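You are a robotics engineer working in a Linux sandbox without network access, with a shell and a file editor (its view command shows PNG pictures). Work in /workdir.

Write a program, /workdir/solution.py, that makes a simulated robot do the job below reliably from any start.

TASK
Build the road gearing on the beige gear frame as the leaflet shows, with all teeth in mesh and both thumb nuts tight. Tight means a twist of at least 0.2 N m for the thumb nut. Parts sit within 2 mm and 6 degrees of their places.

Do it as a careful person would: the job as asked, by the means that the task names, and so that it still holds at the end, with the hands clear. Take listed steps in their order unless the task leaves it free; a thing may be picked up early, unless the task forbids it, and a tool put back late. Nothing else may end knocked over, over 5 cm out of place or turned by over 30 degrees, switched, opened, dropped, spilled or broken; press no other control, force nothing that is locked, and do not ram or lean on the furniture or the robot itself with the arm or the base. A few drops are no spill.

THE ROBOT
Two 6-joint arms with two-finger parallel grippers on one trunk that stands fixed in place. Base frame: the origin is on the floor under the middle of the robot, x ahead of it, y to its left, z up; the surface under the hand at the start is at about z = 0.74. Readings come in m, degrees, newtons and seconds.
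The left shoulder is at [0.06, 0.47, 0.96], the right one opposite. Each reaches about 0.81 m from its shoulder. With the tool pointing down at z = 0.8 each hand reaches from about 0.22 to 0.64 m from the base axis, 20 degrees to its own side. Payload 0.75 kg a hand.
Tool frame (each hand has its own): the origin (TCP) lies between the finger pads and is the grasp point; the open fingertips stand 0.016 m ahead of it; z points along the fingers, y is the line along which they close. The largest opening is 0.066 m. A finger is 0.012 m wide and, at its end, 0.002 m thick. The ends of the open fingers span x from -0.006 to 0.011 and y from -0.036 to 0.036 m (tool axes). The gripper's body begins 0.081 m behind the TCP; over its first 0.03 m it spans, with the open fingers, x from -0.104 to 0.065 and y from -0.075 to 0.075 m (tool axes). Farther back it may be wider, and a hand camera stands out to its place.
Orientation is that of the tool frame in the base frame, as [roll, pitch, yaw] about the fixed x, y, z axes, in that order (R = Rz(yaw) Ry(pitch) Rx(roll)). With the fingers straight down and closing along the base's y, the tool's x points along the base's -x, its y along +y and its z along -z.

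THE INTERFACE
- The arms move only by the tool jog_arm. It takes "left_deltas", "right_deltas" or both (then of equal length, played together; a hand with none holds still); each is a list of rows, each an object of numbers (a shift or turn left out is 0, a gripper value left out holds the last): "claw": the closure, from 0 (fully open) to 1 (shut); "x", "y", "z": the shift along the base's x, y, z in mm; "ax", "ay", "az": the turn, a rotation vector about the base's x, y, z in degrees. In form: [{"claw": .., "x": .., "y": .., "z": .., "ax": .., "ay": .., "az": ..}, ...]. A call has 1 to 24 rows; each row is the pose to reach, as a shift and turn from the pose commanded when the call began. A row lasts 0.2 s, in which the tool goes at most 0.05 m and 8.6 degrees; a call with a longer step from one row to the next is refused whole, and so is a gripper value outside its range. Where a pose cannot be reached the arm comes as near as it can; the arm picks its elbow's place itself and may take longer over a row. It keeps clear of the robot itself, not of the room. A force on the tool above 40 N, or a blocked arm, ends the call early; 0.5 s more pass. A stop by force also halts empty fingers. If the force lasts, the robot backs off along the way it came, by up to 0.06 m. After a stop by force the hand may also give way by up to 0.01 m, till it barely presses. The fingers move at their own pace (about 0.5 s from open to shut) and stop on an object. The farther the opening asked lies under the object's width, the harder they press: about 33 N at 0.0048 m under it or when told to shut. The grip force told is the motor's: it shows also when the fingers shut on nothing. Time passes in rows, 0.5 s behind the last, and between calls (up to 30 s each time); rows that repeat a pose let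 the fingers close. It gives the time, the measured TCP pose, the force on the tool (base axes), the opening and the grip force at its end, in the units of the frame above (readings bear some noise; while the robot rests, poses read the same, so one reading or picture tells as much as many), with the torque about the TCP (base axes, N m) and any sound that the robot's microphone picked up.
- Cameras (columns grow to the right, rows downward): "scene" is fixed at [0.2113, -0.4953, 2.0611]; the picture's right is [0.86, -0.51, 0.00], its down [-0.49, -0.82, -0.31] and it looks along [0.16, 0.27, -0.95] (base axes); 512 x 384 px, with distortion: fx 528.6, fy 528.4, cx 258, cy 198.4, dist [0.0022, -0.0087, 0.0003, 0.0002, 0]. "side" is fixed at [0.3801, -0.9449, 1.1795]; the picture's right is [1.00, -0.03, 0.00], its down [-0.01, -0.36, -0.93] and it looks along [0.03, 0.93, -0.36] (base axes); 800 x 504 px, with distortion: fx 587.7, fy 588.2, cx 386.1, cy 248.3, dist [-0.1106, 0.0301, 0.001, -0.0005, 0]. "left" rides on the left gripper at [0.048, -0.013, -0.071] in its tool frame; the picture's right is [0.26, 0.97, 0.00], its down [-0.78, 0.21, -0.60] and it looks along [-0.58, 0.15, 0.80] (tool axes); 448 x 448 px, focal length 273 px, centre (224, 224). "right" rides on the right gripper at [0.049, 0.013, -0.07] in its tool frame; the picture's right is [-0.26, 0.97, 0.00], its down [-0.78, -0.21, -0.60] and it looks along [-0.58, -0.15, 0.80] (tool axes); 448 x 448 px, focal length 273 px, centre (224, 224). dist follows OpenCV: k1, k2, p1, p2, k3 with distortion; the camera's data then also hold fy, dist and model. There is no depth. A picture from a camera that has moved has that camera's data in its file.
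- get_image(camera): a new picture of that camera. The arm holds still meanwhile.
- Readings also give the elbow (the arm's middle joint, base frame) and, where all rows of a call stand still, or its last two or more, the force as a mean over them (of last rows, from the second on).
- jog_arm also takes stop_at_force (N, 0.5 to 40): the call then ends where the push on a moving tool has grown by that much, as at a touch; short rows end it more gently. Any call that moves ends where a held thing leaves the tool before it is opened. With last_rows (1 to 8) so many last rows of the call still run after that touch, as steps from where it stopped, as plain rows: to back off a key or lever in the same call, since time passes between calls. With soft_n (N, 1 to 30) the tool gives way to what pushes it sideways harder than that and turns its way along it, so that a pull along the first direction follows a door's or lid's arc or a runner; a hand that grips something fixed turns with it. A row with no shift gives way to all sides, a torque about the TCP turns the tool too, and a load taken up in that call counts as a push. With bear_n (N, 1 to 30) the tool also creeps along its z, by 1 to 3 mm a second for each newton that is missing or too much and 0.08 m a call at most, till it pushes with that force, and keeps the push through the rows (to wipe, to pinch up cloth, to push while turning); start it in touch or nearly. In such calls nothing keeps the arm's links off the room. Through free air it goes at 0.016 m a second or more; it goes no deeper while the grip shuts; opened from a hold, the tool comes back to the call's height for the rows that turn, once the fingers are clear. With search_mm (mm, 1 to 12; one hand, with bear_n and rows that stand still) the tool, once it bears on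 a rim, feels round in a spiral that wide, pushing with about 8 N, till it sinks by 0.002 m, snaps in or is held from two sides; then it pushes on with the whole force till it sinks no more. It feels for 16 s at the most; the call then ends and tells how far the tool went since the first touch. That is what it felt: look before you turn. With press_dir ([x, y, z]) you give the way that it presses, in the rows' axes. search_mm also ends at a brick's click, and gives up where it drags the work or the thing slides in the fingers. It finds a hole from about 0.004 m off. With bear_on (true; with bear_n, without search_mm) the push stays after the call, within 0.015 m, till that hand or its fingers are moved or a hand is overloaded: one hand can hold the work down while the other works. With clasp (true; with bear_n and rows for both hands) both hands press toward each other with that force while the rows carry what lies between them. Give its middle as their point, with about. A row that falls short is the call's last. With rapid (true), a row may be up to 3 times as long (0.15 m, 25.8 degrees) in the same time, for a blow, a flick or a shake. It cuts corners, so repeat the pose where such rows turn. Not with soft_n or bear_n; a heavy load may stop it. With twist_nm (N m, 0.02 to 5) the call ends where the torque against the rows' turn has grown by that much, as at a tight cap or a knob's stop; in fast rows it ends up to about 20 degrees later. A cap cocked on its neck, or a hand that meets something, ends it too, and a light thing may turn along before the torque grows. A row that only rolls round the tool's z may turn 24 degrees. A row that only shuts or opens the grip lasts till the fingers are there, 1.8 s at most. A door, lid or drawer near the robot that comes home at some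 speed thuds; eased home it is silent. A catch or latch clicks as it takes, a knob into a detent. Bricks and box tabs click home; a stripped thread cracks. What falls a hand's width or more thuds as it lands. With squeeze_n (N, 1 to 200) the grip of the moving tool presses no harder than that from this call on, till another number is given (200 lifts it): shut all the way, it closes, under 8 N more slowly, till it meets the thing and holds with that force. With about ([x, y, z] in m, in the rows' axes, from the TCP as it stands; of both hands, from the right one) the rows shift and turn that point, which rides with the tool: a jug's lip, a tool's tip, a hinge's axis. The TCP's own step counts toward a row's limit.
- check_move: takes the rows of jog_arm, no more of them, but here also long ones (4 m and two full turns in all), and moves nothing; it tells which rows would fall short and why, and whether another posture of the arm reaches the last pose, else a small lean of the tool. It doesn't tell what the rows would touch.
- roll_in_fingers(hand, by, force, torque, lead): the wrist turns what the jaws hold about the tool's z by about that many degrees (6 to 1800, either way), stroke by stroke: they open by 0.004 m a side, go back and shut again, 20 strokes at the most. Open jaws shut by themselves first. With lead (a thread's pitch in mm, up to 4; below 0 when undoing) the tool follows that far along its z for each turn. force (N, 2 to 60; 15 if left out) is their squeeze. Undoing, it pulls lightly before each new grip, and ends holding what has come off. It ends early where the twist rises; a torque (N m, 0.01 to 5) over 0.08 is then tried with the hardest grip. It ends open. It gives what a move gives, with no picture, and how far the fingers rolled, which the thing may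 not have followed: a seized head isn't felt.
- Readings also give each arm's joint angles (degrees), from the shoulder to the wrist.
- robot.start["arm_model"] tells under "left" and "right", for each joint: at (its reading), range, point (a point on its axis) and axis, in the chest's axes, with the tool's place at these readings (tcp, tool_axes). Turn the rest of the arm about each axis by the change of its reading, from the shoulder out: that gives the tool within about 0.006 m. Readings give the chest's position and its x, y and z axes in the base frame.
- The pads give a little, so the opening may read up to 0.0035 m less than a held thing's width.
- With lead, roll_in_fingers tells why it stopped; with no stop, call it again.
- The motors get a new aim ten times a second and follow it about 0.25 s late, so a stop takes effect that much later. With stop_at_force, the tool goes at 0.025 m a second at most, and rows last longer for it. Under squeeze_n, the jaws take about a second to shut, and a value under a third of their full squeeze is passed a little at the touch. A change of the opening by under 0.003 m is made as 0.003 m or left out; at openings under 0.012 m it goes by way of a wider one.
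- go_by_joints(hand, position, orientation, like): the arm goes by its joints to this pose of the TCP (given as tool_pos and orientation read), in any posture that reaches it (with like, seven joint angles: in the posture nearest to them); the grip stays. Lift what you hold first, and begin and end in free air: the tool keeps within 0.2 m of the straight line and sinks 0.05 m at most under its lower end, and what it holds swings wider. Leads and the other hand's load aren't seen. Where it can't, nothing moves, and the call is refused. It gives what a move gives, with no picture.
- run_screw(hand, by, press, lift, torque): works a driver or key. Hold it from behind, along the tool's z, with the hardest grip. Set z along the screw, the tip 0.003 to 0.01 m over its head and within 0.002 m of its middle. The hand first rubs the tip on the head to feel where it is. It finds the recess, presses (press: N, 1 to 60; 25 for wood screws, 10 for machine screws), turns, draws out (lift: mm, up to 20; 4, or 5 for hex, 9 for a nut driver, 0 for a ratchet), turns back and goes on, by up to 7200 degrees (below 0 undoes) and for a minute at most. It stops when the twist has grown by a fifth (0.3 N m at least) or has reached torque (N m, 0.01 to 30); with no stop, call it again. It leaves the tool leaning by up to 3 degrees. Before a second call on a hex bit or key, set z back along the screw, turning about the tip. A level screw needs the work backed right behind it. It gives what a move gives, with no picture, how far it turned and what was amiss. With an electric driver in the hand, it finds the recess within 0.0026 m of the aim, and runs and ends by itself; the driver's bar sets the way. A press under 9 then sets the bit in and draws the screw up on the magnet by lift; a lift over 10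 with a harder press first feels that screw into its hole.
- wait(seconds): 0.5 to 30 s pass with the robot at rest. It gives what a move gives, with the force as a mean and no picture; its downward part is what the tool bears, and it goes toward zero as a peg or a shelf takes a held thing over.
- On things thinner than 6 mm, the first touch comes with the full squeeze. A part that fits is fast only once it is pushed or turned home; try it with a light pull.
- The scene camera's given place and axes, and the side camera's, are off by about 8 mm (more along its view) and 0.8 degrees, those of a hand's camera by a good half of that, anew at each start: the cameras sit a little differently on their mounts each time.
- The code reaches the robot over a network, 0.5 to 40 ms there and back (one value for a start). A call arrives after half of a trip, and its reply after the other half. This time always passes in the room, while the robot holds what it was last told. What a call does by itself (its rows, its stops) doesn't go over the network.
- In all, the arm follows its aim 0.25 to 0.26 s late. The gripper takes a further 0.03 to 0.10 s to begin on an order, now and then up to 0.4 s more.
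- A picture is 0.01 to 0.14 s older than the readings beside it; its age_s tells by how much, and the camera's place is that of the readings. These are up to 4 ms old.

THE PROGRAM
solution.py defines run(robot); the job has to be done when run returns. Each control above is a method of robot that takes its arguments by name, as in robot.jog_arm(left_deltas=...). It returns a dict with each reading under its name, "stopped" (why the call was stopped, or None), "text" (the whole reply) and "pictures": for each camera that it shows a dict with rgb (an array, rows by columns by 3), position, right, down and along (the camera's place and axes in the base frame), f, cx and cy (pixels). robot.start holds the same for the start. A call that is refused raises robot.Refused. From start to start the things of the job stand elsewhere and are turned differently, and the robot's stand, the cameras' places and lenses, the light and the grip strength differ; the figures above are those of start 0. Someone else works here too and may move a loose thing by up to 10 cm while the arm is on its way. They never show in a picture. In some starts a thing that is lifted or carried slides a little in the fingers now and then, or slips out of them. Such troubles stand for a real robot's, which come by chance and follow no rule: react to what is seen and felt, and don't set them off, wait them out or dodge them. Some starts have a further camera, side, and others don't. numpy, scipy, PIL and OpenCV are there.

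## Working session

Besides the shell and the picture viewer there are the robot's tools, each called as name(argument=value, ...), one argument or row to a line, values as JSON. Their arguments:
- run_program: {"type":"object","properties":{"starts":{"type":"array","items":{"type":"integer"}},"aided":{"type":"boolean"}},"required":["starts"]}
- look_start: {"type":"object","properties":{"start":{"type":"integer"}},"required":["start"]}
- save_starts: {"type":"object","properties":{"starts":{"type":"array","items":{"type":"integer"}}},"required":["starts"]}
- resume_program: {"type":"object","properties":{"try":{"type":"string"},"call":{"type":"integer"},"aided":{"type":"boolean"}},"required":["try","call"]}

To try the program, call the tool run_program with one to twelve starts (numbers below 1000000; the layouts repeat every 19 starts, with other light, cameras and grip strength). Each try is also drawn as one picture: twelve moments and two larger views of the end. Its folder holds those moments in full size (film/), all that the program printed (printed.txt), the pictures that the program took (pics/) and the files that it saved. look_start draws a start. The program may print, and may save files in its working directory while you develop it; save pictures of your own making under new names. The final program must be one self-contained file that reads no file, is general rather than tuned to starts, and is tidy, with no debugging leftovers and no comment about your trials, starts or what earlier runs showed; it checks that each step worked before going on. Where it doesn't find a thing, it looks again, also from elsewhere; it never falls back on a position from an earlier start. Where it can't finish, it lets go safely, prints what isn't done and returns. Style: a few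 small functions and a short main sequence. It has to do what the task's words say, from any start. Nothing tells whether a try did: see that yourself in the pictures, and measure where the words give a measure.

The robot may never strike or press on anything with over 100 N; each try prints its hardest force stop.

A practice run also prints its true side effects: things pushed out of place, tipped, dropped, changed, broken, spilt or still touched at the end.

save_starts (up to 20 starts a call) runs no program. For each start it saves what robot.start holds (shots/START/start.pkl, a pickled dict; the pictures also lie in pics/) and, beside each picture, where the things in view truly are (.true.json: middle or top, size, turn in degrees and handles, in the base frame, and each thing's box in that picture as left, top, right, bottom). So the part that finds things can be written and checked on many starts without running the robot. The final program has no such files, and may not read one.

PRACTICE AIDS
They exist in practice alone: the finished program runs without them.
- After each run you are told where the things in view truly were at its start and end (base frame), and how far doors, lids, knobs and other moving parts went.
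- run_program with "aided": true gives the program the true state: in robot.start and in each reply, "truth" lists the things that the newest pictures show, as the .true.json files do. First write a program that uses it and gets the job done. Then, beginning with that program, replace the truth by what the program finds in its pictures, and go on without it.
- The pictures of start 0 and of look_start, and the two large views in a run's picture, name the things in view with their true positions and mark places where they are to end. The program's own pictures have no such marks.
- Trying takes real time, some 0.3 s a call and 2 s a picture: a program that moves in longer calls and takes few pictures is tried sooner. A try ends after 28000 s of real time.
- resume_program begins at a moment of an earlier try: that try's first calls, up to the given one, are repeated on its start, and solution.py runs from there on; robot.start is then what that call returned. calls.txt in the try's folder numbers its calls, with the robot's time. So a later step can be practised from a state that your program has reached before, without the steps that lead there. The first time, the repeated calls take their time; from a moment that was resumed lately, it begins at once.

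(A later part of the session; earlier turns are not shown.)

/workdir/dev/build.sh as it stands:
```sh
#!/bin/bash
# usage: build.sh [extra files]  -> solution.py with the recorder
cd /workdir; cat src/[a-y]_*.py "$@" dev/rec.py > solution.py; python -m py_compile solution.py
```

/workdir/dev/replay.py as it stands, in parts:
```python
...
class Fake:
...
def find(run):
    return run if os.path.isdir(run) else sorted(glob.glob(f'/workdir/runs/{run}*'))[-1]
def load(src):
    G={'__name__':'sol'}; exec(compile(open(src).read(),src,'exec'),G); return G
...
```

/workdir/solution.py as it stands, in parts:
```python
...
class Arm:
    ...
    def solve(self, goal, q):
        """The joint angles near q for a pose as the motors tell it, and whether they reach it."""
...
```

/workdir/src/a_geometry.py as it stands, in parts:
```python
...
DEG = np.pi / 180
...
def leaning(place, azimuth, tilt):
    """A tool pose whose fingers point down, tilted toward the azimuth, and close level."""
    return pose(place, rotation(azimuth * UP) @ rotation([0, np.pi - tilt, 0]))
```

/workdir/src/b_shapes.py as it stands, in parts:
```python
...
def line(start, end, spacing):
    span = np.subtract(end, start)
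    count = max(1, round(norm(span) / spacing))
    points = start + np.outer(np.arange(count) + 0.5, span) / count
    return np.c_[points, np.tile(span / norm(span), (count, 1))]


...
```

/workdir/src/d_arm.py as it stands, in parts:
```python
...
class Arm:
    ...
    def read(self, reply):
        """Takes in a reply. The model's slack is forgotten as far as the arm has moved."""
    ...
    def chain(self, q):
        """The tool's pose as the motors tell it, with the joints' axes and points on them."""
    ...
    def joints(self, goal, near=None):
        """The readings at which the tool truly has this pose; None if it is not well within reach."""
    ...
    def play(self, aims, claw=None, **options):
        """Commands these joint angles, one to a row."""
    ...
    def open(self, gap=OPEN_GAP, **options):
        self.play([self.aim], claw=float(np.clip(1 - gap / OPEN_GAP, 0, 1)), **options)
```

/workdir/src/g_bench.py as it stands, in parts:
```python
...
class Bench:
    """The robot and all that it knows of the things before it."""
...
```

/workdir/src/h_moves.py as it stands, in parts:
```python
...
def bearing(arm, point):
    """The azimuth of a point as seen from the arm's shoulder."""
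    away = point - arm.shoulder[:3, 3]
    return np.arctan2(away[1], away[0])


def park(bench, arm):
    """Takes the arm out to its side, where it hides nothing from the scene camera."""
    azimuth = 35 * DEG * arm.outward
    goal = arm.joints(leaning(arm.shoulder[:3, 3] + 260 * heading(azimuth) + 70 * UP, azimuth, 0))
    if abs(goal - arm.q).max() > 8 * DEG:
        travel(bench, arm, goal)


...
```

```bash
cd /workdir; cat src/g_bench.py src/h_moves.py; cat dev/x2.py dev/rec.py
```

```text
# ---------------------------------------------------------------- the bench

BAR_REST = Shape([], [Box((-23, -76, 0), (23, 76, 18))] + [Box((-23, y - 6, 0), (23, y + 6, 24)) for y in (-50, 50)])
LEAFLET = Shape([], [Box((0, -250, -20), (200, 250, 310))])
STAND = Shape([], [Box((-400, -900, -100), (195, 900, 115))])
FLOOR = Shape([], [Box((-900, -1500, -50), (1500, 1500, 0))])


def hand_points(gap):
    """Points on the fingers, on the camera and on the near end of the gripper, in the tool's axes."""
    points = []
    for side in (1, -1):
        corner = finger_corners(gap, side).reshape(3, 4, 3)
        corner = np.concatenate([corner, (corner + corner[:, [2, 0, 3, 1]]) / 2], 1)
        points += [np.linspace(corner[0], corner[1], 10), np.linspace(corner[1], corner[2], 4)]
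    points.append(np.stack(np.meshgrid((44, 56, 68), (-26, -13, 0, 13, 26), (-68, -80, -92)), -1))
    points.append(np.stack(np.meshgrid((-30, 0, 30), np.linspace(-75, 75, 7), -81), -1))
    points.append(np.stack(np.meshgrid((-106, -70), (-25, 0, 25), (-81, -120)), -1))
    return np.vstack([part.reshape(-1, 3) for part in points])


class Bench:
    """The robot and all that it knows of the things before it."""

    def __init__(self, robot):
        self.robot, self.belief = robot, Belief()
        self.arms = [Arm(robot, self.belief, side) for side in ("left", "right")]
        self.scene = self.belief.add([15, 15, DEG, 0.012])
        self.things = [Thing(self.belief, name, SHAPES[name]) for name in [*LOOKS, "thumb nut"]]
        self.frame, self.bar = self.things[:2]
        self.fixtures = {"table": (FLOOR, upright(TABLE * UP)), "stand": (STAND, upright(TABLE * UP))}

    def named(self, name):
        return next(thing for thing in self.things if thing.name == name and thing.state != "fitted")

    def known(self):
        return [thing for thing in self.things if thing.state != "unseen"]

    def from_scene(self, place, yaw, height=0.0):
        """The pose for a place that the scene camera gives, and how it depends on that camera's errors."""
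        x, y = place - (450, 0)
        mixture = np.array([[1, 0, -y, x], [0, 1, x, y], [0, 0, 1, 0]])
        error = mixture @ self.belief.mean[self.scene]
        found = upright(np.r_[place - error[:2], TABLE + height], yaw - error[2])
        slope = np.zeros((6, len(self.belief.mean)))
        slope[:2, self.scene], slope[5, self.scene] = -found[:2, :2].T @ mixture[:2], -mixture[2]
        return found, slope

    def survey(self):
        """Finds the frame, once, and every loose part in a picture of the scene camera."""
        picture = self.robot.get_image(camera="scene")["pictures"]["scene"]
        views, bonus = {}, np.zeros_like(GRID_X)
        for thing in self.things:
            colour, height, sizes, turns = LOOKS[thing.name]
            if thing.state in ("unseen", "lying"):
                if height not in views:
                    views[height] = top_view(picture, height)
                score, place, yaw = best_patch(views[height], colour, sizes, turns, bonus)
                thing.state = "lying" if score > 0.42 else "unseen"
                if thing.state == "lying":
                    self.note(thing, place, yaw, picture)
                    bonus[footprint(GRID_X - place[0], GRID_Y - place[1], sizes, yaw) < 4] = -9
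            if thing is self.frame:
                if thing.state == "unseen":
                    return
                x, y = GRID_X - self.frame_patch[0], GRID_Y - self.frame_patch[1]
                bonus -= 9 * (footprint(x, y, sizes, 0) < 0) + np.maximum(np.hypot(x, y) - 450, 0) / 150

    def note(self, thing, place, yaw, picture):
        """Takes in where the scene camera shows a thing."""
        found, slope = self.from_scene(place, yaw, 18 * (thing is self.bar))
        if thing is self.frame:
            thing.set(found @ pose((0, 11.85, 0)), six((3, 3, 0.1), (0.02, 0.02, 1)), slope=slope)
            thing.state, self.frame_patch = "fitted", place
            foot = self.from_scene(*leaflet_foot(top_view(picture, 0)["table"], place))[0]
            self.fixtures["leaflet"] = (LEAFLET, foot @ pose((-4, 0, 0), (0, 20 * DEG, 0)))
        elif thing is self.bar:
            thing.set(found, six((3, 3, 0.4), (0.2, 0.3, 2)), slope=slope)
        else:
            thing.set(found, six((3, 3, 0.3), (0.3, 0.3, 1 + thing.shape.period / DEG / 2)), slope=slope)
        if thing is self.bar:
            self.fixtures["rest"] = (BAR_REST, shifted(found, -18 * UP))

    def obstacles(self, but=()):
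        """The shapes that stand in the room, each with the way from the room into its own axes."""
        standing = [(thing.shape, thing.pose) for thing in self.known() if not thing.holder and thing not in but]
        standing += [fixture for name, fixture in self.fixtures.items() if name not in but]
        return [(shape, inv(place)) for shape, place in standing]

    def look(self, arm, *wanted):
        """Fits these things to a new picture of the arm's camera; tells whether each was found."""
        view = View(arm)
        return [track(view, thing, self.known()) for thing in wanted]


def clearance(points, obstacles):
    """The least distance of these points from the obstacles."""
    return min(solid.distance(local).min() for shape, into in obstacles
               for local in [carry(into, points)] for solid in shape.solids)


# ---------------------------------------------------------------- getting about

def hull_points(shape):
    return np.vstack([solid.outline(np.array([1e3, 1e3, 1e3]))[::2, :3] for solid in shape.solids])


def moving_points(arm):
    """Points on the hand and on what it holds, in the tool's axes."""
    if arm.held:
        return np.vstack([hand_points(arm.gap), carry(arm.held.local, hull_points(arm.held.shape))])
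    return hand_points(arm.gap)


def travel(bench, arm, goal):
    """Goes to these readings by the joints, as high as it takes to keep clear of everything."""
    points, obstacles = moving_points(arm), bench.obstacles()

    def room(q):
        return clearance(carry(arm.tool(q), points), obstacles)
    needed, best = min(30, 0.8 * room(arm.q), 0.8 * room(goal)), (-np.inf, None)
    for first, second in sorted(np.ndindex(5, 5), key=sum):
        corners = [q - [0, 6 * DEG * lift, 0, 0, 0, 0] for q, lift in ((arm.q, first), (goal, second))]
        least = min(room(q) - min(30, needed + 100 * min(share, 1 - share))
                    for share, q in zip(np.linspace(0, 1, 25), np.linspace(*corners, 25)))
        if least > best[0]:
            best = (least, corners[not first:1 + bool(second)])
        if least >= 0:
            break
    arm.follow(best[1] + [goal])


def bearing(arm, point):
    """The azimuth of a point as seen from the arm's shoulder."""
    away = point - arm.shoulder[:3, 3]
    return np.arctan2(away[1], away[0])


def park(bench, arm):
    """Takes the arm out to its side, where it hides nothing from the scene camera."""
    azimuth = 35 * DEG * arm.outward
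    goal = arm.joints(leaning(arm.shoulder[:3, 3] + 260 * heading(azimuth) + 70 * UP, azimuth, 0))
    if abs(goal - arm.q).max() > 8 * DEG:
        travel(bench, arm, goal)


def go_to_view(bench, arm, point, distance, swing=0, tilt=0, ray=30, room=25):
    """Puts the camera at about this distance from a point, which then lies on the ray (degrees off the fingers)."""
    points, obstacles = moving_points(arm), bench.obstacles()
    toward = np.array([-np.sin(ray * DEG), 0.1 * arm.outward, np.cos(ray * DEG)])
    for more, farther in sorted(np.ndindex(6, 5), key=sum):
        tool = leaning(point, bearing(arm, point) + swing * DEG, (tilt + 7 * more) * DEG)
        tool = tool @ pose(-arm.lens.local[:3, 3] - (distance + 25 * farther) * toward)
        q = arm.joints(tool)
        if q is not None and arm.margin(q) > 3 * DEG and clearance(carry(tool, points), obstacles) > room:
            travel(bench, arm, q)
            return True
    return False


def calibrate(bench, arm):
    """Learns where the camera sits from the fingers, and the arm's errors from views of the frame."""
    middle, fingers, frames = carry(bench.frame.pose, 40 * UP), 0, 0
    for distance, swing, tilt, ray in ((280, 0, 20, 18), (210, -30, 15, 30), (190, 30, 30, 22), (200, 0, 0, 42),
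                                       (330, 20, 15, 15), (330, -20, 15, 15), (250, 0, 30, 12)):
        if (frames < 4 or fingers < 3) and go_to_view(bench, arm, middle, distance, swing, tilt, ray, 25 if frames else 60):
            for gap in (52, 40) if fingers < 3 else ():
                arm.open(gap)
                fingers += bench.look(arm, arm.fingers)[0]
            arm.open()
            found = bench.look(arm, arm.fingers, bench.frame)
            fingers, frames = fingers + found[0], frames + found[1]
    if frames < 2 or fingers < 2:
        raise Trouble(f"the {arm.side} camera does not find the frame or its own fingers")


np.set_printoptions(precision=1, suppress=True, linewidth=200)
TIP = np.array([3.8, 0, 16])
def grip(place, azimuth, tilt): return leaning(place + 4.9 * np.sin(tilt) * UP, azimuth, tilt) @ pose(-TIP)
def say(tag, arm, thing, ref):
    d = difference(thing.pose, ref) / six(1, 1); l = thing.local
    print(f'{tag:8s} err', d, 'F', np.array(arm.reply[arm.side + '_contact_force']), 'gap %.1f %.0fN' % (arm.gap, arm.reply[arm.side + '_gripper_force']),
          'lag', (arm.aim - arm.q) / DEG, ('inhand ' + str(as_six(inv(arm.l0) @ l) / six(1, 1))) if thing.holder else '')
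def run(robot):
    bench = Bench(robot)
    for arm in bench.arms: park(bench, arm)
    bench.survey()
    arm = bench.arms[1]
    calibrate(bench, arm)
    for name, k, floor in (('crank pinion', 0, 12),):
        thing = bench.named(name); tilt = 32 * DEG
        p = thing.pose[:3, 3]
        go_to_view(bench, arm, p + 10 * UP, 170, 0, 15, 22); bench.look(arm, thing)
        az = bearing(arm, p)
        def G(up=0): return grip(thing.pose[:3, 3] + (floor + up) * UP, az, tilt)
        travel(bench, arm, arm.joints(G(60)))
        arm.open(44)
        for up in (35, 12, 0, 0):
            bench.look(arm, thing); arm.move(G(up)); print('approach', difference(G(up), arm.tool()) / six(1, 1), 'lag', (arm.aim - arm.q) / DEG)
        for i in range(3):
            arm.move(G(), 8); print('settle', difference(G(), arm.tool()) / six(1, 1), 'lag', (arm.aim - arm.q) / DEG)
        bench.look(arm, thing); start = thing.pose
        arm.open(0)
        thing.hand_to(arm, six((1.5, 1.5, 0.7), (2, 2, 2))); arm.held = thing; arm.l0 = thing.local
        bench.look(arm, thing); say('shut', arm, thing, start)
        arm.move(shifted(arm.tool(), 50 * UP))
        bench.belief.loosen(thing.own, six(1, 2)); bench.look(arm, thing); say('lifted', arm, thing, start)
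        shaft = carry(bench.frame.pose, np.array([0, SHAFTS[k], 0])); turn = bearing(arm, shaft) - az
        yaw = yaw_of(thing.pose) + turn
        def S(z): return upright(carry(bench.frame.pose, np.array([0, SHAFTS[k], z])), yaw)
        def tool(z): return S(z) @ inv(thing.local)
        travel(bench, arm, arm.joints(shifted(tool(125), -25 * heading(az))))
        for z in (110, 98, 96, 94, 93, 85, 75, 69, 66, 62, 58, 54, 48, 42, 36, 30, 26, 24):
            bench.belief.loosen(thing.own, six(0.3, 0.7)); bench.look(arm, bench.frame, thing); 
            arm.move(tool(z), 8); say('z %d' % z, arm, thing, S(z))
        bench.belief.loosen(thing.own, six(0.3, 0.7)); bench.look(arm, bench.frame, thing); say('end', arm, thing, S(SEAT))
        arm.open(40); thing.hand_to(None, six((1, 1, 3), 2)); arm.held = None
        bench.look(arm, bench.frame, thing); say('open', arm, thing, S(SEAT))
        arm.move(shifted(arm.tool(), 70 * UP - 20 * heading(az))); bench.look(arm, bench.frame, thing); say('away', arm, thing, S(SEAT))


# ================= development only
import pickle, traceback, time
class Recorder:
    def __init__(s, robot): s._r, s.start, s.Refused, s.log = robot, robot.start, robot.Refused, []
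    def __getattr__(s, name):
        def call(**kw):
            try: r = getattr(s._r, name)(**kw)
            except s.Refused as e:
                s.log.append((name, kw, ('refused', str(e)))); raise
            c = {k: v for k, v in r.items() if k != 'pictures'}
            c['pictures'] = {k: dict(p, rgb=cv2.imencode('.png', p['rgb'])[1]) for k, p in (r.get('pictures') or {}).items()}
            s.log.append((name, kw, c)); return r
        return call
_run = run
def run(robot):
    if type(robot).__name__ == 'Fake': return _run(robot)
    rec = Recorder(robot)
    try: _run(rec)
    except Exception: print(traceback.format_exc()[-900:])
    pickle.dump((robot.start, rec.log), open('log.pkl', 'wb'))
```

```bash
cd /workdir; ls runs/009_start0 runs/009_start0/film; cat dev/replay.py; cat dev/sv.py; cat dev/lagdata.py; cat runs/009_start0/printed.txt | tail -40
```

```text
runs/009_start0:
calls.txt
film
film.png
log.pkl
pics
printed.txt
solution.py
views.pkl

runs/009_start0/film:
00_0s.png
01_5s.png
02_17s.png
03_23s.png
04_28s.png
05_39s.png
06_45s.png
07_57s.png
08_63s.png
09_68s.png
10_80s.png
11_80s.png
"""replay.py RUN [source]: runs the source on the recorded replies; keeps every fit for drawing."""
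import sys,pickle,glob,os,time,io,contextlib
import numpy as np, cv2
np.set_printoptions(precision=2,suppress=True,linewidth=200)
class End(BaseException): pass
class Fake:
    replaying=True
    class Refused(Exception): pass
    def __init__(s,run):
        s.start,s.log=pickle.load(open(f'{run}/log.pkl','rb')); s.i=0
    def __getattr__(s,name):
        def call(**kw):
            if s.i>=len(s.log): raise End('end of log')
            n,k,r=s.log[s.i]
            if n!=name or (name=='jog_arm' and set(k)!=set(kw)) or (name=='get_image' and k!=kw): raise End(f'diverged at {s.i}: {n} {list(k)} vs {name} {list(kw)}')
            s.i+=1
            if isinstance(r,tuple): raise s.Refused(r[1])
            return dict(r,pictures={c:dict(p,rgb=cv2.imdecode(p['rgb'],1)) for c,p in r['pictures'].items()})
        return call
def find(run):
    return run if os.path.isdir(run) else sorted(glob.glob(f'/workdir/runs/{run}*'))[-1]
def load(src):
    G={'__name__':'sol'}; exec(compile(open(src).read(),src,'exec'),G); return G
def replay(run,src=None,hook=None,quiet=False):
    run=find(run); G=load(src or f'{run}/solution.py'); robot=Fake(run); views=[]
    V=G['View']; init=V.__init__
    def init2(s,arm,*a,**k):
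        init(s,arm,*a,**k); s.fits=[]; s.call=robot.i; views.append(s); s.rgb=cv2.imdecode(robot.log[robot.i-1][2]['pictures'][arm.side]['rgb'],1); s.gap=arm.gap; s.tool=arm.tool(); s.lens=arm.lens.local
        for v in views[:-1]: v.edginess=v.widened=v.usable=v.image=None
    V.__init__=init2
    tr=G['track']; rf=G['refine']; last=[]
    def rf2(*a,**k):
        r=rf(*a,**k); last.append(r); return r
    G['refine']=rf2
    def tr2(view,thing,things,*a,**k):
        inv=np.linalg.inv; lens=view.arm.lens; before=inv(lens.pose)@thing.pose; del last[:]
        others=[(o.shape,inv(o.pose)@thing.pose) for o in things]
        ok=tr(view,thing,things,*a,**k)
        f=max(last,key=lambda r:r[0]) if last else (0,before)
        e=G['open_edges'](view,thing,f[1],others); at=view.project(f[1],e)[0]; at=at[view.usable[view.cells(at)]]
        e0=G['open_edges'](view,thing,before,others)
        view.fits.append(dict(name=thing.name,ok=ok,merit=f[0],at=at,at0=view.project(before,e0)[0],seen=f[1],shift=G['as_six'](inv(before)@f[1]),held=thing.holder is not None,others=others,thing=thing,local=thing.local))
        return ok
    G['track']=tr2
    if hook: hook(G,robot)
    with contextlib.redirect_stdout(io.StringIO()) if quiet else contextlib.nullcontext():
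        try: G['run'](robot)
        except End as e: print('**',e)
    return G,robot,views
def draw(v,k,sc=1,crop=None,dots=True):
    im=cv2.resize(v.rgb,None,fx=sc,fy=sc,interpolation=cv2.INTER_CUBIC)
    for f in v.fits if dots else []:
        for p in f['at']: cv2.circle(im,tuple(((p+.5)*sc*16-8).astype(int).tolist()),12,(255,0,0) if f['ok'] else (255,0,255),-1,cv2.LINE_AA,4)
    im=im[::-1,::-1].copy()
    if crop: im=im[int(crop[1]*sc):int(crop[3]*sc),int(crop[0]*sc):int(crop[2]*sc)].copy()
    cv2.putText(im,f"{k} c{v.call} "+' '.join(f"{f['name'].split()[-1][:3]}{f['merit']:.2f}" for f in v.fits),(3,14),0,0.45,(0,255,0),1,cv2.LINE_AA)
    return im
def mont(L,n,out='/workdir/v/a.png'):
    L=list(L)
    while len(L)%n: L.append(np.zeros_like(L[0]))
    cv2.imwrite(out,np.vstack([np.hstack(L[i:i+n]) for i in range(0,len(L),n)])[...,::-1])
def table(views,idx=None):
    for k,v in enumerate(views):
        if idx is None or k in idx: print(k,'c%d'%v.call,v.arm.side[0],' | '.join(f"{f['name'].split()[-1][:4]}{'' if f['ok'] else ' FAIL'} {f['merit']:.2f} n{len(f['at'])} d{np.linalg.norm(f['shift'][:3]):.1f}/{np.degrees(np.linalg.norm(f['shift'][3:])):.1f}" for f in v.fits))
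def keep(views,run):
    pickle.dump([dict(rgb=v.rgb,call=v.call,side=v.arm.side,gap=v.gap,tool=v.tool,lens=v.lens,fits=[{k:x for k,x in f.items() if k not in('others','thing')} for f in v.fits]) for v in views],open(f'{find(run)}/views.pkl','wb'))
if __name__=='__main__':
    G,robot,views=replay(sys.argv[1],sys.argv[2] if len(sys.argv)>2 else None); table(views); keep(views,sys.argv[1])
"""sv.py RUN scale ncols [crop=x0,y0,x1,y1] [plain] idx...: draws kept views"""
import sys; sys.path.insert(0,'/workdir/dev')
from replay import *
import types
V=[types.SimpleNamespace(**v) for v in pickle.load(open(find(sys.argv[1])+'/views.pkl','rb'))]
idx=[];crop=None;dots=True
for s in sys.argv[4:]:
    if s.startswith('crop='): crop=list(map(int,s[5:].split(',')))
    elif s=='plain': dots=False
    elif '-' in s: a,b=s.split('-'); idx+=range(int(a),min(int(b)+1,len(V)))
    else: idx.append(int(s))
mont([draw(V[k],k,float(sys.argv[2]),crop,dots) for k in idx],int(sys.argv[3]))
import sys; sys.path.insert(0,'/workdir/dev')
from replay import *
def series(run,side):
    run=find(run); G=load(f'{run}/solution.py'); robot=Fake(run); arm=G['Arm'](robot,G['Belief'](),side)
    cmd=arm.chain(arm.q)[0]; aim=arm.q; out=[]
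    for i,(n,k,r) in enumerate(robot.log):
        if isinstance(r,tuple) or side+'_tool_pos' not in r: continue
        rows=[]
        if side+'_deltas' in k:
            for row in k[side+'_deltas']:
                T=G['shifted'](cmd,[row.get(a,0) for a in 'xyz'],np.radians([row.get('a'+a,0) for a in 'xyz'])); aim=arm.solve(T,aim)[0]; rows.append(aim)
            cmd=T
        arm.read(r); T,ax,pt=arm.chain(arm.q)
        tau=np.cross(ax,T[:3,3]-pt)@np.array(r[side+'_contact_force'])/1000+ax@np.array(r[side+'_torque'])
        out.append(dict(i=i,q=arm.q,aim=aim,cmd=cmd,T=T,tau=tau,rows=np.array(rows),load=arm.load,text=r['text']))
    return arm,G,out
if __name__=='__main__':
    from scipy.optimize import least_squares
    arm,G,S=series(sys.argv[1],sys.argv[2]); n=int(sys.argv[3]); S2=S[:n]
    def lags(v): return np.array([arm.solve(G['shifted'](s['cmd'],v[:3])@G['pose']((0,0,0),v[3:6]/100),s['aim'])[0]-s['q'] for s in S2])*57.3
    tau=np.array([s['tau'] for s in S2]); L=np.array([s['load'] for s in S2])
    def res(v): return (lags(v)+tau*v[6:12]+L*v[12:18]).ravel()
    f=least_squares(lambda v:np.r_[res(v),v[12:18]*.01],np.zeros(18),loss='soft_l1',f_scale=.2); print(f.x[:6],f.x[6:12],f.x[12:],res(f.x).reshape(-1,6).std(0))
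    E=lags(f.x)
    for k in range(1,len(S2)): print(S2[k]['i'],'dq',np.degrees(S2[k]['q']-S2[k-1]['q']).round(1),'lag',E[k],'tau',tau[k],len(S2[k]['rows']))
approach [-0.1  0.4  0.6 -0.6 -0.4  0.3] lag [ 0.1  0.5 -0.9 -3.   0.5  2.6]
approach [-4.3 -2.7 -4.6 -0.7  0.3  0.2] lag [ 0.5  0.5 -1.7 -1.8  0.3  2. ]
approach [ 1.6  4.6  2.9  0.3 -0.4  0.2] lag [ 0.6  0.7 -1.1 -2.1  0.5  2.2]
approach [-2.9 -0.3 -0.9  0.3 -0.2  0. ] lag [ 0.6  0.4 -1.4 -2.3  0.3  2.6]
settle [ 1.3  3.2  4.   0.2 -0.5  0. ] lag [ 0.6 -1.1 -0.9 -3.   0.6  3.1]
settle [-1.3  0.3 -0.   0.1 -0.4  0.1] lag [ 0.6 -1.3 -1.4 -2.8  0.4  2.9]
settle [-0.3  2.3  1.2  0.3 -0.3  0.2] lag [ 0.6 -1.2 -0.7 -2.8  0.3  2.8]
shut     err [ 0.1 -0.5  0.6 -0.3 -0.4  0.7] F [3.5 2.5 0.1] gap 20.0 33N lag [ 0.4 -1.1 -0.8 -2.6  0.4  2.6] inhand [ 0.  -0.5  0.7 -0.3 -0.4  0.7]
lifted   err [-2.8 -4.4 44.5 -0.9  0.9  0.3] F [ 0.1 -0.1 -4.5] gap 20.0 33N lag [ 0.5 -1.5 -1.8 -1.7  0.6  1.6] inhand [-0.1 -0.5  0.7 -0.2 -0.2  0.8]
z 110    err [-0.  -5.6 -4.7 -0.4  0.7 -1.5] F [-7.6 -5.1 -1.6] gap 20.0 33N lag [ 0.5  0.4 -2.5 -0.6  0.7  0.2] inhand [ 0.  -0.5  0.7 -0.2 -0.4  0.6]
z 98     err [ 2.  -2.1 -2.   0.3 -0.2 -1.3] F [ 0.1  0.7 -0.1] gap 20.0 34N lag [ 0.6  0.6 -2.2 -0.8  1.2  0.4] inhand [ 0.1 -0.5  0.7 -0.2 -0.4  0.5]
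z 96     err [-2.4 -1.  -4.9 -0.3  0.8 -0.2] F [-7.3 -6.3 -0.8] gap 20.0 33N lag [ 0.6  0.4 -2.6 -1.   1.   0.5] inhand [ 0.1 -0.5  0.8 -0.1 -0.7  0.3]
z 94     err [ 1.9 -4.4 -4.6 -1.4 -0.2 -0. ] F [ 8.9  6.  -2.6] gap 20.0 33N lag [ 0.6 -2.  -0.7 -1.2  0.2  0.9] inhand [ 0.1 -0.5  0.6 -0.4 -0.3  0.4]
z 93     err [-1.7  0.7 -1.5  0.4  0.5 -0.2] F [ 7.9  5.6 -2.4] gap 20.0 32N lag [ 0.6 -1.8 -1.1 -0.9  0.4  0.7] inhand [ 0.1 -0.5  0.7 -0.3 -0.3  0.5]
z 85     err [ 0.9 -2.5 -0.8 -0.8 -0.6  0.1] F [ 1.8  0.5 -0.3] gap 20.0 33N lag [ 0.5  0.4 -1.8 -0.7  0.8  0.4] inhand [ 0.1 -0.5  0.6 -0.5 -0.3  0.4]
z 75     err [-0.6  1.7  3.8  0.4 -0.  -0.1] F [-6.8 -4.4 -0.8] gap 20.0 32N lag [ 0.2  0.5 -2.8 -0.5  0.8  0.4] inhand [ 0.2 -0.4  0.5 -0.5 -0.3  0.2]
z 69     err [-1.   1.   0.2  0.1 -0.1  0.4] F [0.1 0.3 0.5] gap 20.0 33N lag [ 0.   0.7 -2.2 -1.3  1.2  0.9] inhand [ 0.2 -0.4  0.5 -0.6 -0.3  0.3]
z 66     err [-0.   0.2  0.   0.4  0.3 -0.5] F [-6.6 -6.5 -1. ] gap 20.0 33N lag [ 0.   0.6 -2.9 -1.2  1.1  1.4] inhand [ 0.2 -0.4  0.6 -0.5 -0.3  0.3]
z 62     err [-0.5  0.1 -0.2 -0.3  0.1  0.6] F [ 0.4 -0.6 -0.4] gap 20.0 33N lag [ 0.1  0.4 -1.6 -1.3  0.6  0.9] inhand [ 0.2 -0.4  0.6 -0.5 -0.3  0.4]
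z 58     err [-0.2 -0.2 -0.3  0.5  0.3 -0.6] F [-2.2 -0.6  0.4] gap 20.0 33N lag [ 0.3  0.6 -2.3 -1.3  0.9  1.2] inhand [ 0.2 -0.4  0.6 -0.5 -0.4  0.5]
z 54     err [-0.1 -0.3  0.6 -0.1 -0.   0. ] F [-3.2 -1.4  1.5] gap 20.0 33N lag [ 0.3  0.7 -2.2 -1.   0.8  0.4] inhand [ 0.1 -0.4  0.6 -0.6 -0.2  0.6]
z 48     err [-0.1 -0.1  0.3 -0.2  0.2 -0. ] F [-3.1 -1.6  2.3] gap 20.0 34N lag [ 0.3  0.5 -1.8 -0.9  0.3  0.3] inhand [ 0.  -0.5  0.6 -0.7 -0.1  0.6]
z 42     err [-0.2  0.2 -1.2  0.1  0.1 -0.2] F [-0.3 -0.8  0.3] gap 20.0 33N lag [ 0.3  0.4 -1.9 -0.9  0.5  1.1] inhand [ 0.  -0.5  0.6 -0.8 -0.1  0.7]
z 36     err [-0.5  0.  -1.6  0.   0.1  0.3] F [-1.5 -1.7  0.4] gap 20.0 33N lag [ 0.4  0.5 -2.1 -1.3  0.7  0.8] inhand [ 0.  -0.5  0.5 -0.8  0.1  0.7]
z 30     err [-0.4  0.1  0.3  0.3  0.2 -0.1] F [-2.5 -2.3  1.2] gap 20.0 33N lag [ 0.5  0.6 -2.2 -1.4  0.8  1.5] inhand [-0.1 -0.6  0.6 -0.8  0.2  0.6]
z 26     err [ 0.   0.1  2.7 -0.   0.1 -0. ] F [-5.2 -4.1  5.1] gap 20.0 33N lag [ 0.5  0.7 -1.7 -1.3  0.3  1.2] inhand [-0.2 -0.7  0.7 -1.   0.2  0.6]
z 24     err [ 0.3  0.4  4.2  0.3  0.  -0.1] F [-9.5 -7.7 12.7] gap 20.0 33N lag [ 0.3  1.1 -1.9 -0.9  0.2  0.7] inhand [-0.1 -0.6  0.6 -1.   0.   0.5]
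end      err [ 0.1  0.1  1.  -0.2 -0.1 -0. ] F [-9.5 -7.7 12.7] gap 20.0 33N lag [ 0.3  1.1 -1.9 -0.9  0.2  0.7] inhand [-0.1 -0.9  0.7 -1.5 -0.2  0.6]
open     err [-1.1 -0.1  0.3 -1.   3.1 -3.4] F [1.8 3.1 0.8] gap 39.8 0N lag [-0.2  1.2 -2.  -1.2  0.5  1. ] 
away     err [-1.3 -0.2  0.4 -0.9  2.9 -2.9] F [ 6.5  4.8 -1. ] gap 40.0 0N lag [-0.2 -1.2 -1.4 -0.7  1.2  0.4] 
```

View /workdir/start0/pics/000_side.png

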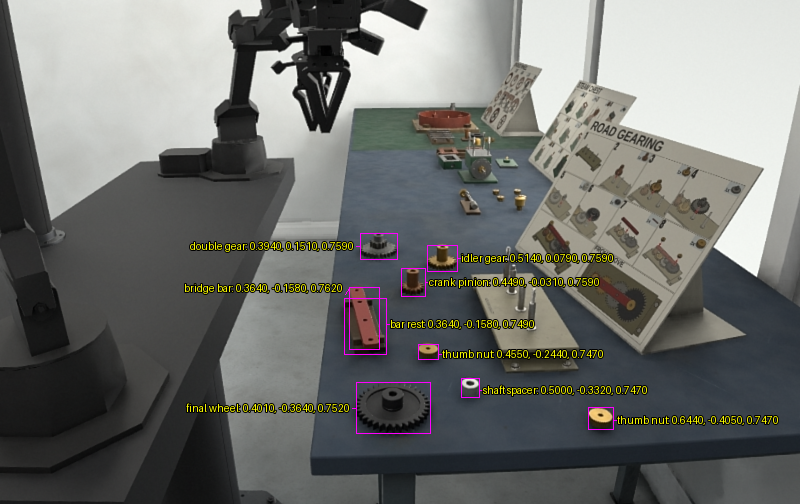

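```bash
cd /workdir; cat > dev/x3.py <<'EOF'


np.set_printoptions(precision=2, suppress=True, linewidth=200)
def sync(arm, q):
    T = arm.chain(q)[0]
    r = arm.robot.go_by_joints(hand=arm.side, position=(T[:3, 3] / 1000).tolist(), orientation=Rotation.from_matrix(T[:3, :3]).as_euler('xyz', degrees=True).tolist(),
        like=np.degrees(np.insert(q, 2, 0)).tolist())
    arm.read(r); arm.aim = q
    print(r['text'][:300]); print('lag', (arm.aim - arm.q) / DEG)
def run(robot):
    bench = Bench(robot)
    arm = bench.arms[1]
    park(bench, bench.arms[0])
    p = np.array([520., -100, 900]); q0 = arm.joints(leaning(p, bearing(arm, p), 30 * DEG))
    print(q0 / DEG)
    sync(arm, q0)
    data = []
    def go(tag, aims):
        arm.play(aims); data.append((tag, np.array(aims), arm.q, arm.reply['clock'], arm.reply['right_contact_force'], arm.reply['right_torque'], arm.reply['right_joint angles']))
    tri = np.r_[np.arange(0, 16), np.arange(16, -16, -1), np.arange(-16, 1)]
    for j in (1, 2):
        for t in tri: go('stair%d' % j, [q0 + np.eye(6)[j] * t * 0.15 * DEG])
    for t in tri: go('stairw', [q0 + np.array([0.06, 0, 0, 0.08, 0.08, 0.08]) * t * DEG])
    for t in tri: go('stairall', [q0 + np.array([0.06, 0.15, -0.15, 0.08, 0.08, 0.08]) * t * DEG])
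    for i in range(5): go('rest', [arm.aim])
    rng = np.random.default_rng(0)
    for i in range(60):
        go('rand', [q0 + rng.uniform(-1, 1, 6) * [1, 2.5, 2.5, 1, 1, 1] * DEG])
    for i in range(40):
        go('slow', list(np.linspace(arm.aim, q0 + rng.uniform(-1, 1, 6) * [1, 2.5, 2.5, 1, 1, 1] * DEG, 7)[1:]))
    pickle.dump((q0, data), open('id.pkl', 'wb'))
EOF
dev/build.sh dev/x3.py
```

```text
(no output)
```

run_program(
  starts=[0],
  aided=true,
)

```text
start 0: the program ran to its end; ended at 205 s after 275 calls; force stops 0; side effects: none; picture: runs/010_start0/film.png
truly, at the start (base frame, m): crank pinion middle [0.449, -0.031, 0.759], turned -155.0 degrees; idler gear middle [0.514, 0.079, 0.759], turned -172.0 degrees; double gear middle [0.394, 0.151, 0.759], turned 166.0 degrees; shaft spacer middle [0.5, -0.332, 0.747], turned 101.0 degrees; final wheel middle [0.401, -0.364, 0.752], turned -38.0 degrees; bridge bar middle [0.364, -0.158, 0.762], turned -82.0 degrees; thumb nut middle [0.644, -0.405, 0.747], turned -86.0 degrees; thumb nut middle [0.455, -0.244, 0.747], turned 88.0 degrees; bar rest middle [0.364, -0.158, 0.749], turned -82.0 degrees
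truly, at the end (base frame, m): crank pinion middle [0.449, -0.031, 0.759], turned -155.0 degrees; idler gear middle [0.514, 0.079, 0.759], turned -172.0 degrees; double gear middle [0.394, 0.151, 0.759], turned 166.0 degrees; shaft spacer middle [0.5, -0.332, 0.747], turned 101.0 degrees; final wheel middle [0.401, -0.364, 0.752], turned -38.0 degrees; bridge bar middle [0.364, -0.158, 0.762], turned -82.0 degrees; thumb nut middle [0.644, -0.405, 0.747], turned -86.0 degrees; thumb nut middle [0.455, -0.244, 0.747], turned 88.0 degrees; bar rest middle [0.364, -0.158, 0.749], turned -82.0 degrees; leaflet middle [0.81, -0.035, 0.873], turned -78.0 degrees
[38.81 32.34 78.86  0.   38.84 -0.05]
clock: 8.3
left_tool_pos: [0.2699, 0.6185, 1.0368]
left_orientation: [-178.8, 0.2, -145.4]
left_contact_force: [3.0, 1.4, 1.2]
left_torque: [0.03, 0.05, 0.06]
left_finger_gap: 0.066
left_gripper_force: 0.1
left_joint angles: [-36.2, -19.1, 0.0, 114.2, 1.2, 84.8, -1.7]
left_elbow: [0.026, 0.4451, 1.2
lag [ 0.12 -0.51 -0.91  0.05 -0.48 -0.29]
.5, 2.5, 1, 1, 1] * DEG])
    ~~^^^^^^^^^^^^^^^^^^^^^^^^^^^^^^^^^^^^^^^^^^^^^^^^^^^^^^^^^^^^^^^^^^^^^
  File "solution.py", line 911, in go
    arm.play(aims); data.append((tag, np.array(aims), arm.q, arm.reply['clock'], arm.reply['right_contact_force'], arm.reply['right_torque'], arm.reply['right_joint angles']))
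    ~~~~~~~~^^^^^^
  File "solution.py", line 435, in play
    self.read(self.robot.jog_arm(**{self.side + "_deltas": rows}, **options))
              ~~~~~~~~~~~~~~~~~~^^^^^^^^^^^^^^^^^^^^^^^^^^^^^^^^^^^^^^^^^^^^
  File "solution.py", line 932, in call
    try: r = getattr(s._r, name)(**kw)
             ~~~~~~~~~~~~~~~~~~~^^^^^^
           ~~~~~~~~~~~~^^
Refused: row 1 steps farther than a row can; nothing moved
```

```bash
cd /workdir; cat > dev/idp.py <<'EOF'
import sys; sys.path.insert(0,'/workdir/dev')
from replay import *
def series(run,side):
    run=find(run); G=load(f'{run}/solution.py'); robot=Fake(run); arm=G['Arm'](robot,G['Belief'](),side)
    cmd=arm.chain(arm.q)[0]; aim=arm.q; out=[]
    for i,(n,k,r) in enumerate(robot.log):
        if isinstance(r,tuple) or side+'_tool_pos' not in r: continue
        rows=[]
        if n=='go_by_joints' and k['hand']==side:
            cmd=G['pose'](np.array(k['position'])*1000,G['Rotation'].from_euler('xyz',k['orientation'],degrees=True).as_matrix()); aim=arm.solve(cmd,np.radians(np.delete(k['like'],2)))[0]; rows=[aim]
        if side+'_deltas' in k:
            for row in k[side+'_deltas']:
                T=G['shifted'](cmd,[row.get(a,0) for a in 'xyz'],np.radians([row.get('a'+a,0) for a in 'xyz'])); aim=arm.solve(T,aim)[0]; rows.append(aim)
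            cmd=T
        arm.read(r); T,ax,pt=arm.chain(arm.q)
        tau=np.cross(ax,T[:3,3]-pt)@np.array(r[side+'_contact_force'])/1000+ax@np.array(r[side+'_torque'])
        out.append(dict(i=i,q=arm.q,aim=aim,cmd=cmd,T=T,tau=tau,rows=np.array(rows),load=arm.load,text=r['text'],ja=np.delete(r[side+'_joint angles'],2),t=r['clock'],F=np.array(r[side+'_contact_force']),kw=k,name=n))
    return arm,G,out
if __name__=='__main__':
    import matplotlib; matplotlib.use('Agg'); import matplotlib.pyplot as plt
    arm,G,S=series(sys.argv[1],'right'); S=S[int(sys.argv[2]):]
    A=np.degrees([s['aim'] for s in S]); Q=np.degrees([s['q'] for s in S]); tau=np.array([s['tau'] for s in S])
    f,ax=plt.subplots(6,1,figsize=(14,13))
    for j in range(6):
        ax[j].plot(A[:,j]-A[0,j],'-',lw=.7); ax[j].plot(Q[:,j]-A[0,j],'.-',ms=3,lw=.7); ax[j].grid()
    plt.tight_layout(); plt.savefig('v/a.png',dpi=90)
EOF
python -c "import matplotlib; print(matplotlib.__version__)"; python dev/idp.py 010 2
```

```text
Traceback (most recent call last):
  File "<string>", line 1, in <module>
    import matplotlib; print(matplotlib.__version__)
    ^^^^^^^^^^^^^^^^^
ModuleNotFoundError: No module named 'matplotlib'
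Traceback (most recent call last):
  File "/workdir/dev/idp.py", line 20, in <module>
    import matplotlib; matplotlib.use('Agg'); import matplotlib.pyplot as plt
    ^^^^^^^^^^^^^^^^^
ModuleNotFoundError: No module named 'matplotlib'
```

```bash
cd /workdir; cat > dev/plot.py <<'EOF'
import numpy as np, cv2
COL=[(200,0,0),(0,0,220),(0,150,0),(0,140,220),(160,0,160),(90,90,90)]
def panel(series,title='',w=1300,h=190,x=None,dots=True):
    im=np.full((h,w,3),255,np.uint8); allv=np.concatenate([np.asarray(s,float) for s in series]); lo,hi=np.nanmin(allv),np.nanmax(allv); hi+=1e-9
    st=10**np.floor(np.log10((hi-lo)/2)); st*=(1 if (hi-lo)/st<7 else 2 if (hi-lo)/st<14 else 5)
    Y=lambda v:h-8-(v-lo)/(hi-lo)*(h-16)
    for g in np.arange(np.ceil(lo/st)*st,hi,st):
        cv2.line(im,(40,int(Y(g))),(w,int(Y(g))),(220,220,220)); cv2.putText(im,'%g'%round(g,4),(0,int(Y(g))+4),0,.4,(0,0,0))
    for s,c in zip(series,COL):
        xs=np.arange(len(s)) if x is None else np.asarray(x); X=45+(xs-xs.min())/(np.ptp(xs)+1e-9)*(w-55)
        P=np.int32(np.c_[X,Y(np.asarray(s,float))]*16)
        if x is None: cv2.polylines(im,[P],False,c,1,cv2.LINE_AA,4)
        if dots:
            for p in P: cv2.circle(im,tuple(p.tolist()),24,c,-1,cv2.LINE_AA,4)
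    cv2.putText(im,title,(60,14),0,.5,(0,0,0)); return im
def save(panels,out='/workdir/v/a.png'): cv2.imwrite(out,np.vstack(panels))
EOF
python - <<'EOF'
import re
s=open('/workdir/dev/idp.py').read()
s=s[:s.index("if __name__")]+'''if __name__=='__main__':
    from plot import *
    arm,G,S=series(sys.argv[1],'right'); S=S[int(sys.argv[2]):int(sys.argv[3])]
    A=np.degrees([s['aim'] for s in S]); Q=np.degrees([s['q'] for s in S]); tau=np.array([s['tau'] for s in S])
    save([panel([A[:,j]-A[0,j],Q[:,j]-A[0,j]],'J%d'%(j+1)) for j in range(6)])
'''
open('/workdir/dev/idp.py','w').write(s)
EOF
python dev/idp.py 010 1 400
```

```text
(no output)
```

View /workdir/v/a.png

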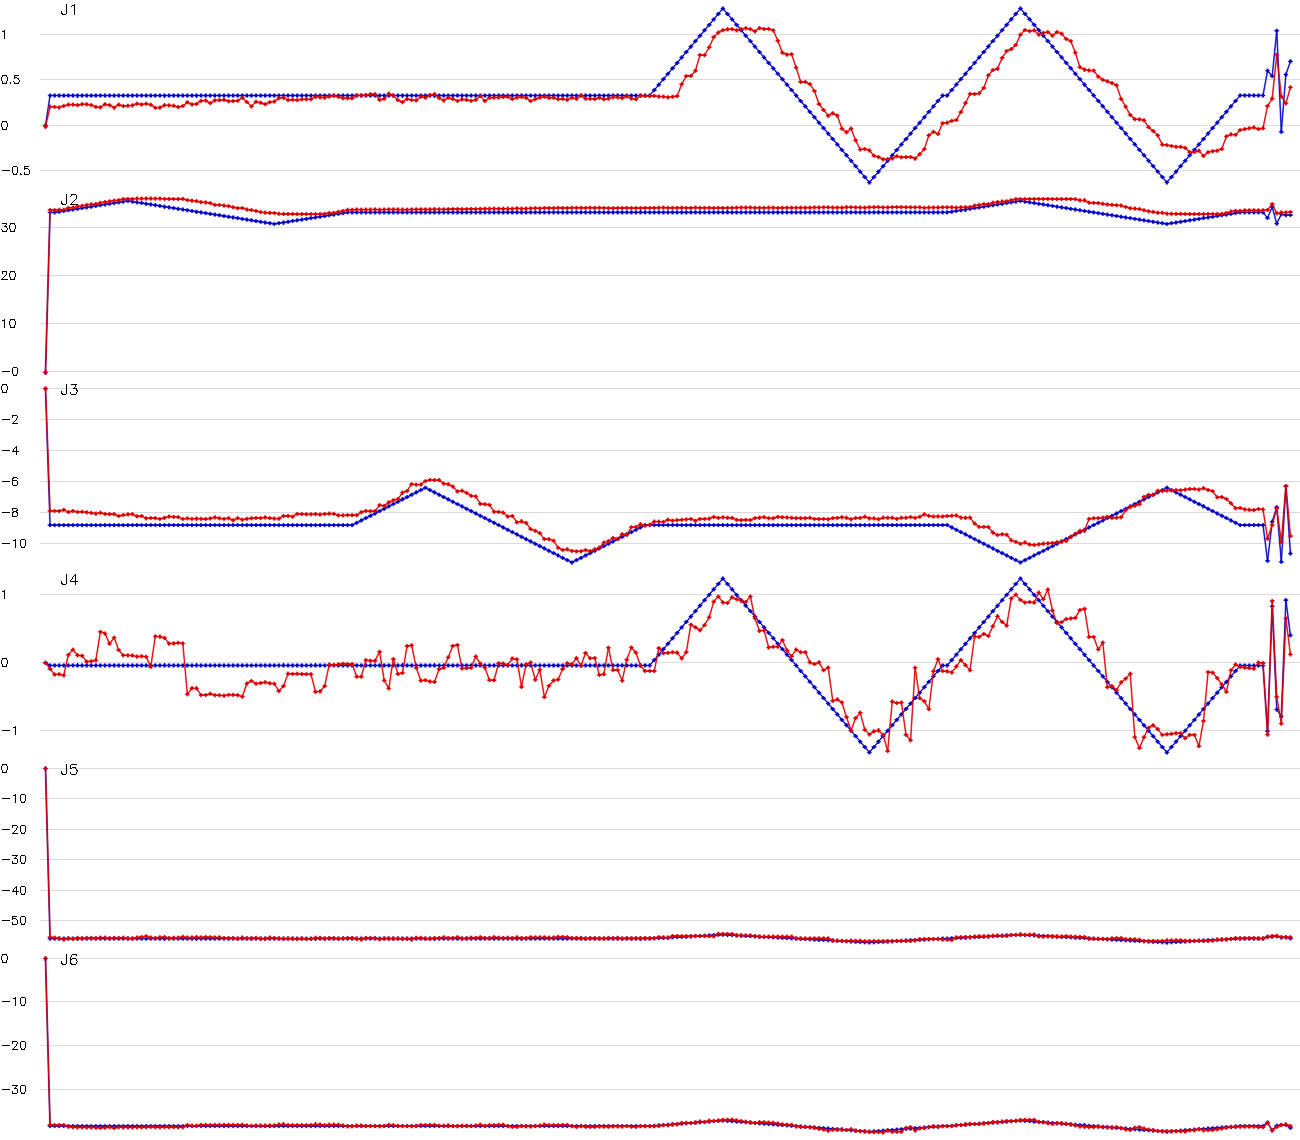

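```bash
cd /workdir; cat > dev/idq.py <<'EOF'
import sys; sys.path.insert(0,'/workdir/dev')
from idp import *
from plot import *
arm,G,S=series(sys.argv[1],'right'); S=S[int(sys.argv[2]):int(sys.argv[3])]
A=np.degrees([s['aim'] for s in S]); Q=np.degrees([s['q'] for s in S]); J=np.array([s['ja'] for s in S])
save([panel([A[:,j]-A[0,j],Q[:,j]-A[0,j],J[:,j]-A[0,j]],'J%d'%(j+1)) for j in range(6)])
print((Q-J).mean(0),(Q-J).std(0))
print(S[5]['text']); print(S[5]['ja'],S[5]['T'][:3,3])
EOF
python dev/idq.py 010 2 400
```

```text
[-0.   -0.01  0.01  0.01  0.01 -0.02] [0.03 0.04 0.05 0.07 0.06 0.08]
clock: 12.0
left_tool_pos: [0.2695, 0.6184, 1.0365]
left_orientation: [-178.8, 0.1, -145.3]
left_contact_force: [2.0, 1.8, 1.7]
left_torque: [0.01, 0.03, 0.02]
left_finger_gap: 0.066
left_gripper_force: 0.0
left_joint angles: [-36.2, -19.2, 0.0, 114.3, 1.2, 84.8, -1.7]
left_elbow: [0.026, 0.4451, 1.2629]
right_tool_pos: [0.5161, -0.1038, 0.884]
right_orientation: [179.9, 28.2, -141.2]
right_contact_force: [-1.9, -2.3, 0.9]
right_torque: [0.0, 0.0, 0.03]
right_finger_gap: 0.066
right_gripper_force: 0.0
right_joint angles: [38.7, 33.4, 0.0, 79.7, 0.3, 38.8, -0.4]
right_elbow: [0.2281, -0.3358, 1.1781]
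right joints allow a turn about the tool's z of: [170.0, -170.0]
chest position: [0.0, 0.0001, 0.9599]
chest axes: [[1.0, 0.0, 0.0], [0.0, 1.0, 0.0], [0.0, 0.0, 1.0]]
[38.7 33.4 79.7  0.3 38.8 -0.4] [ 516.1 -103.8  884. ]
```

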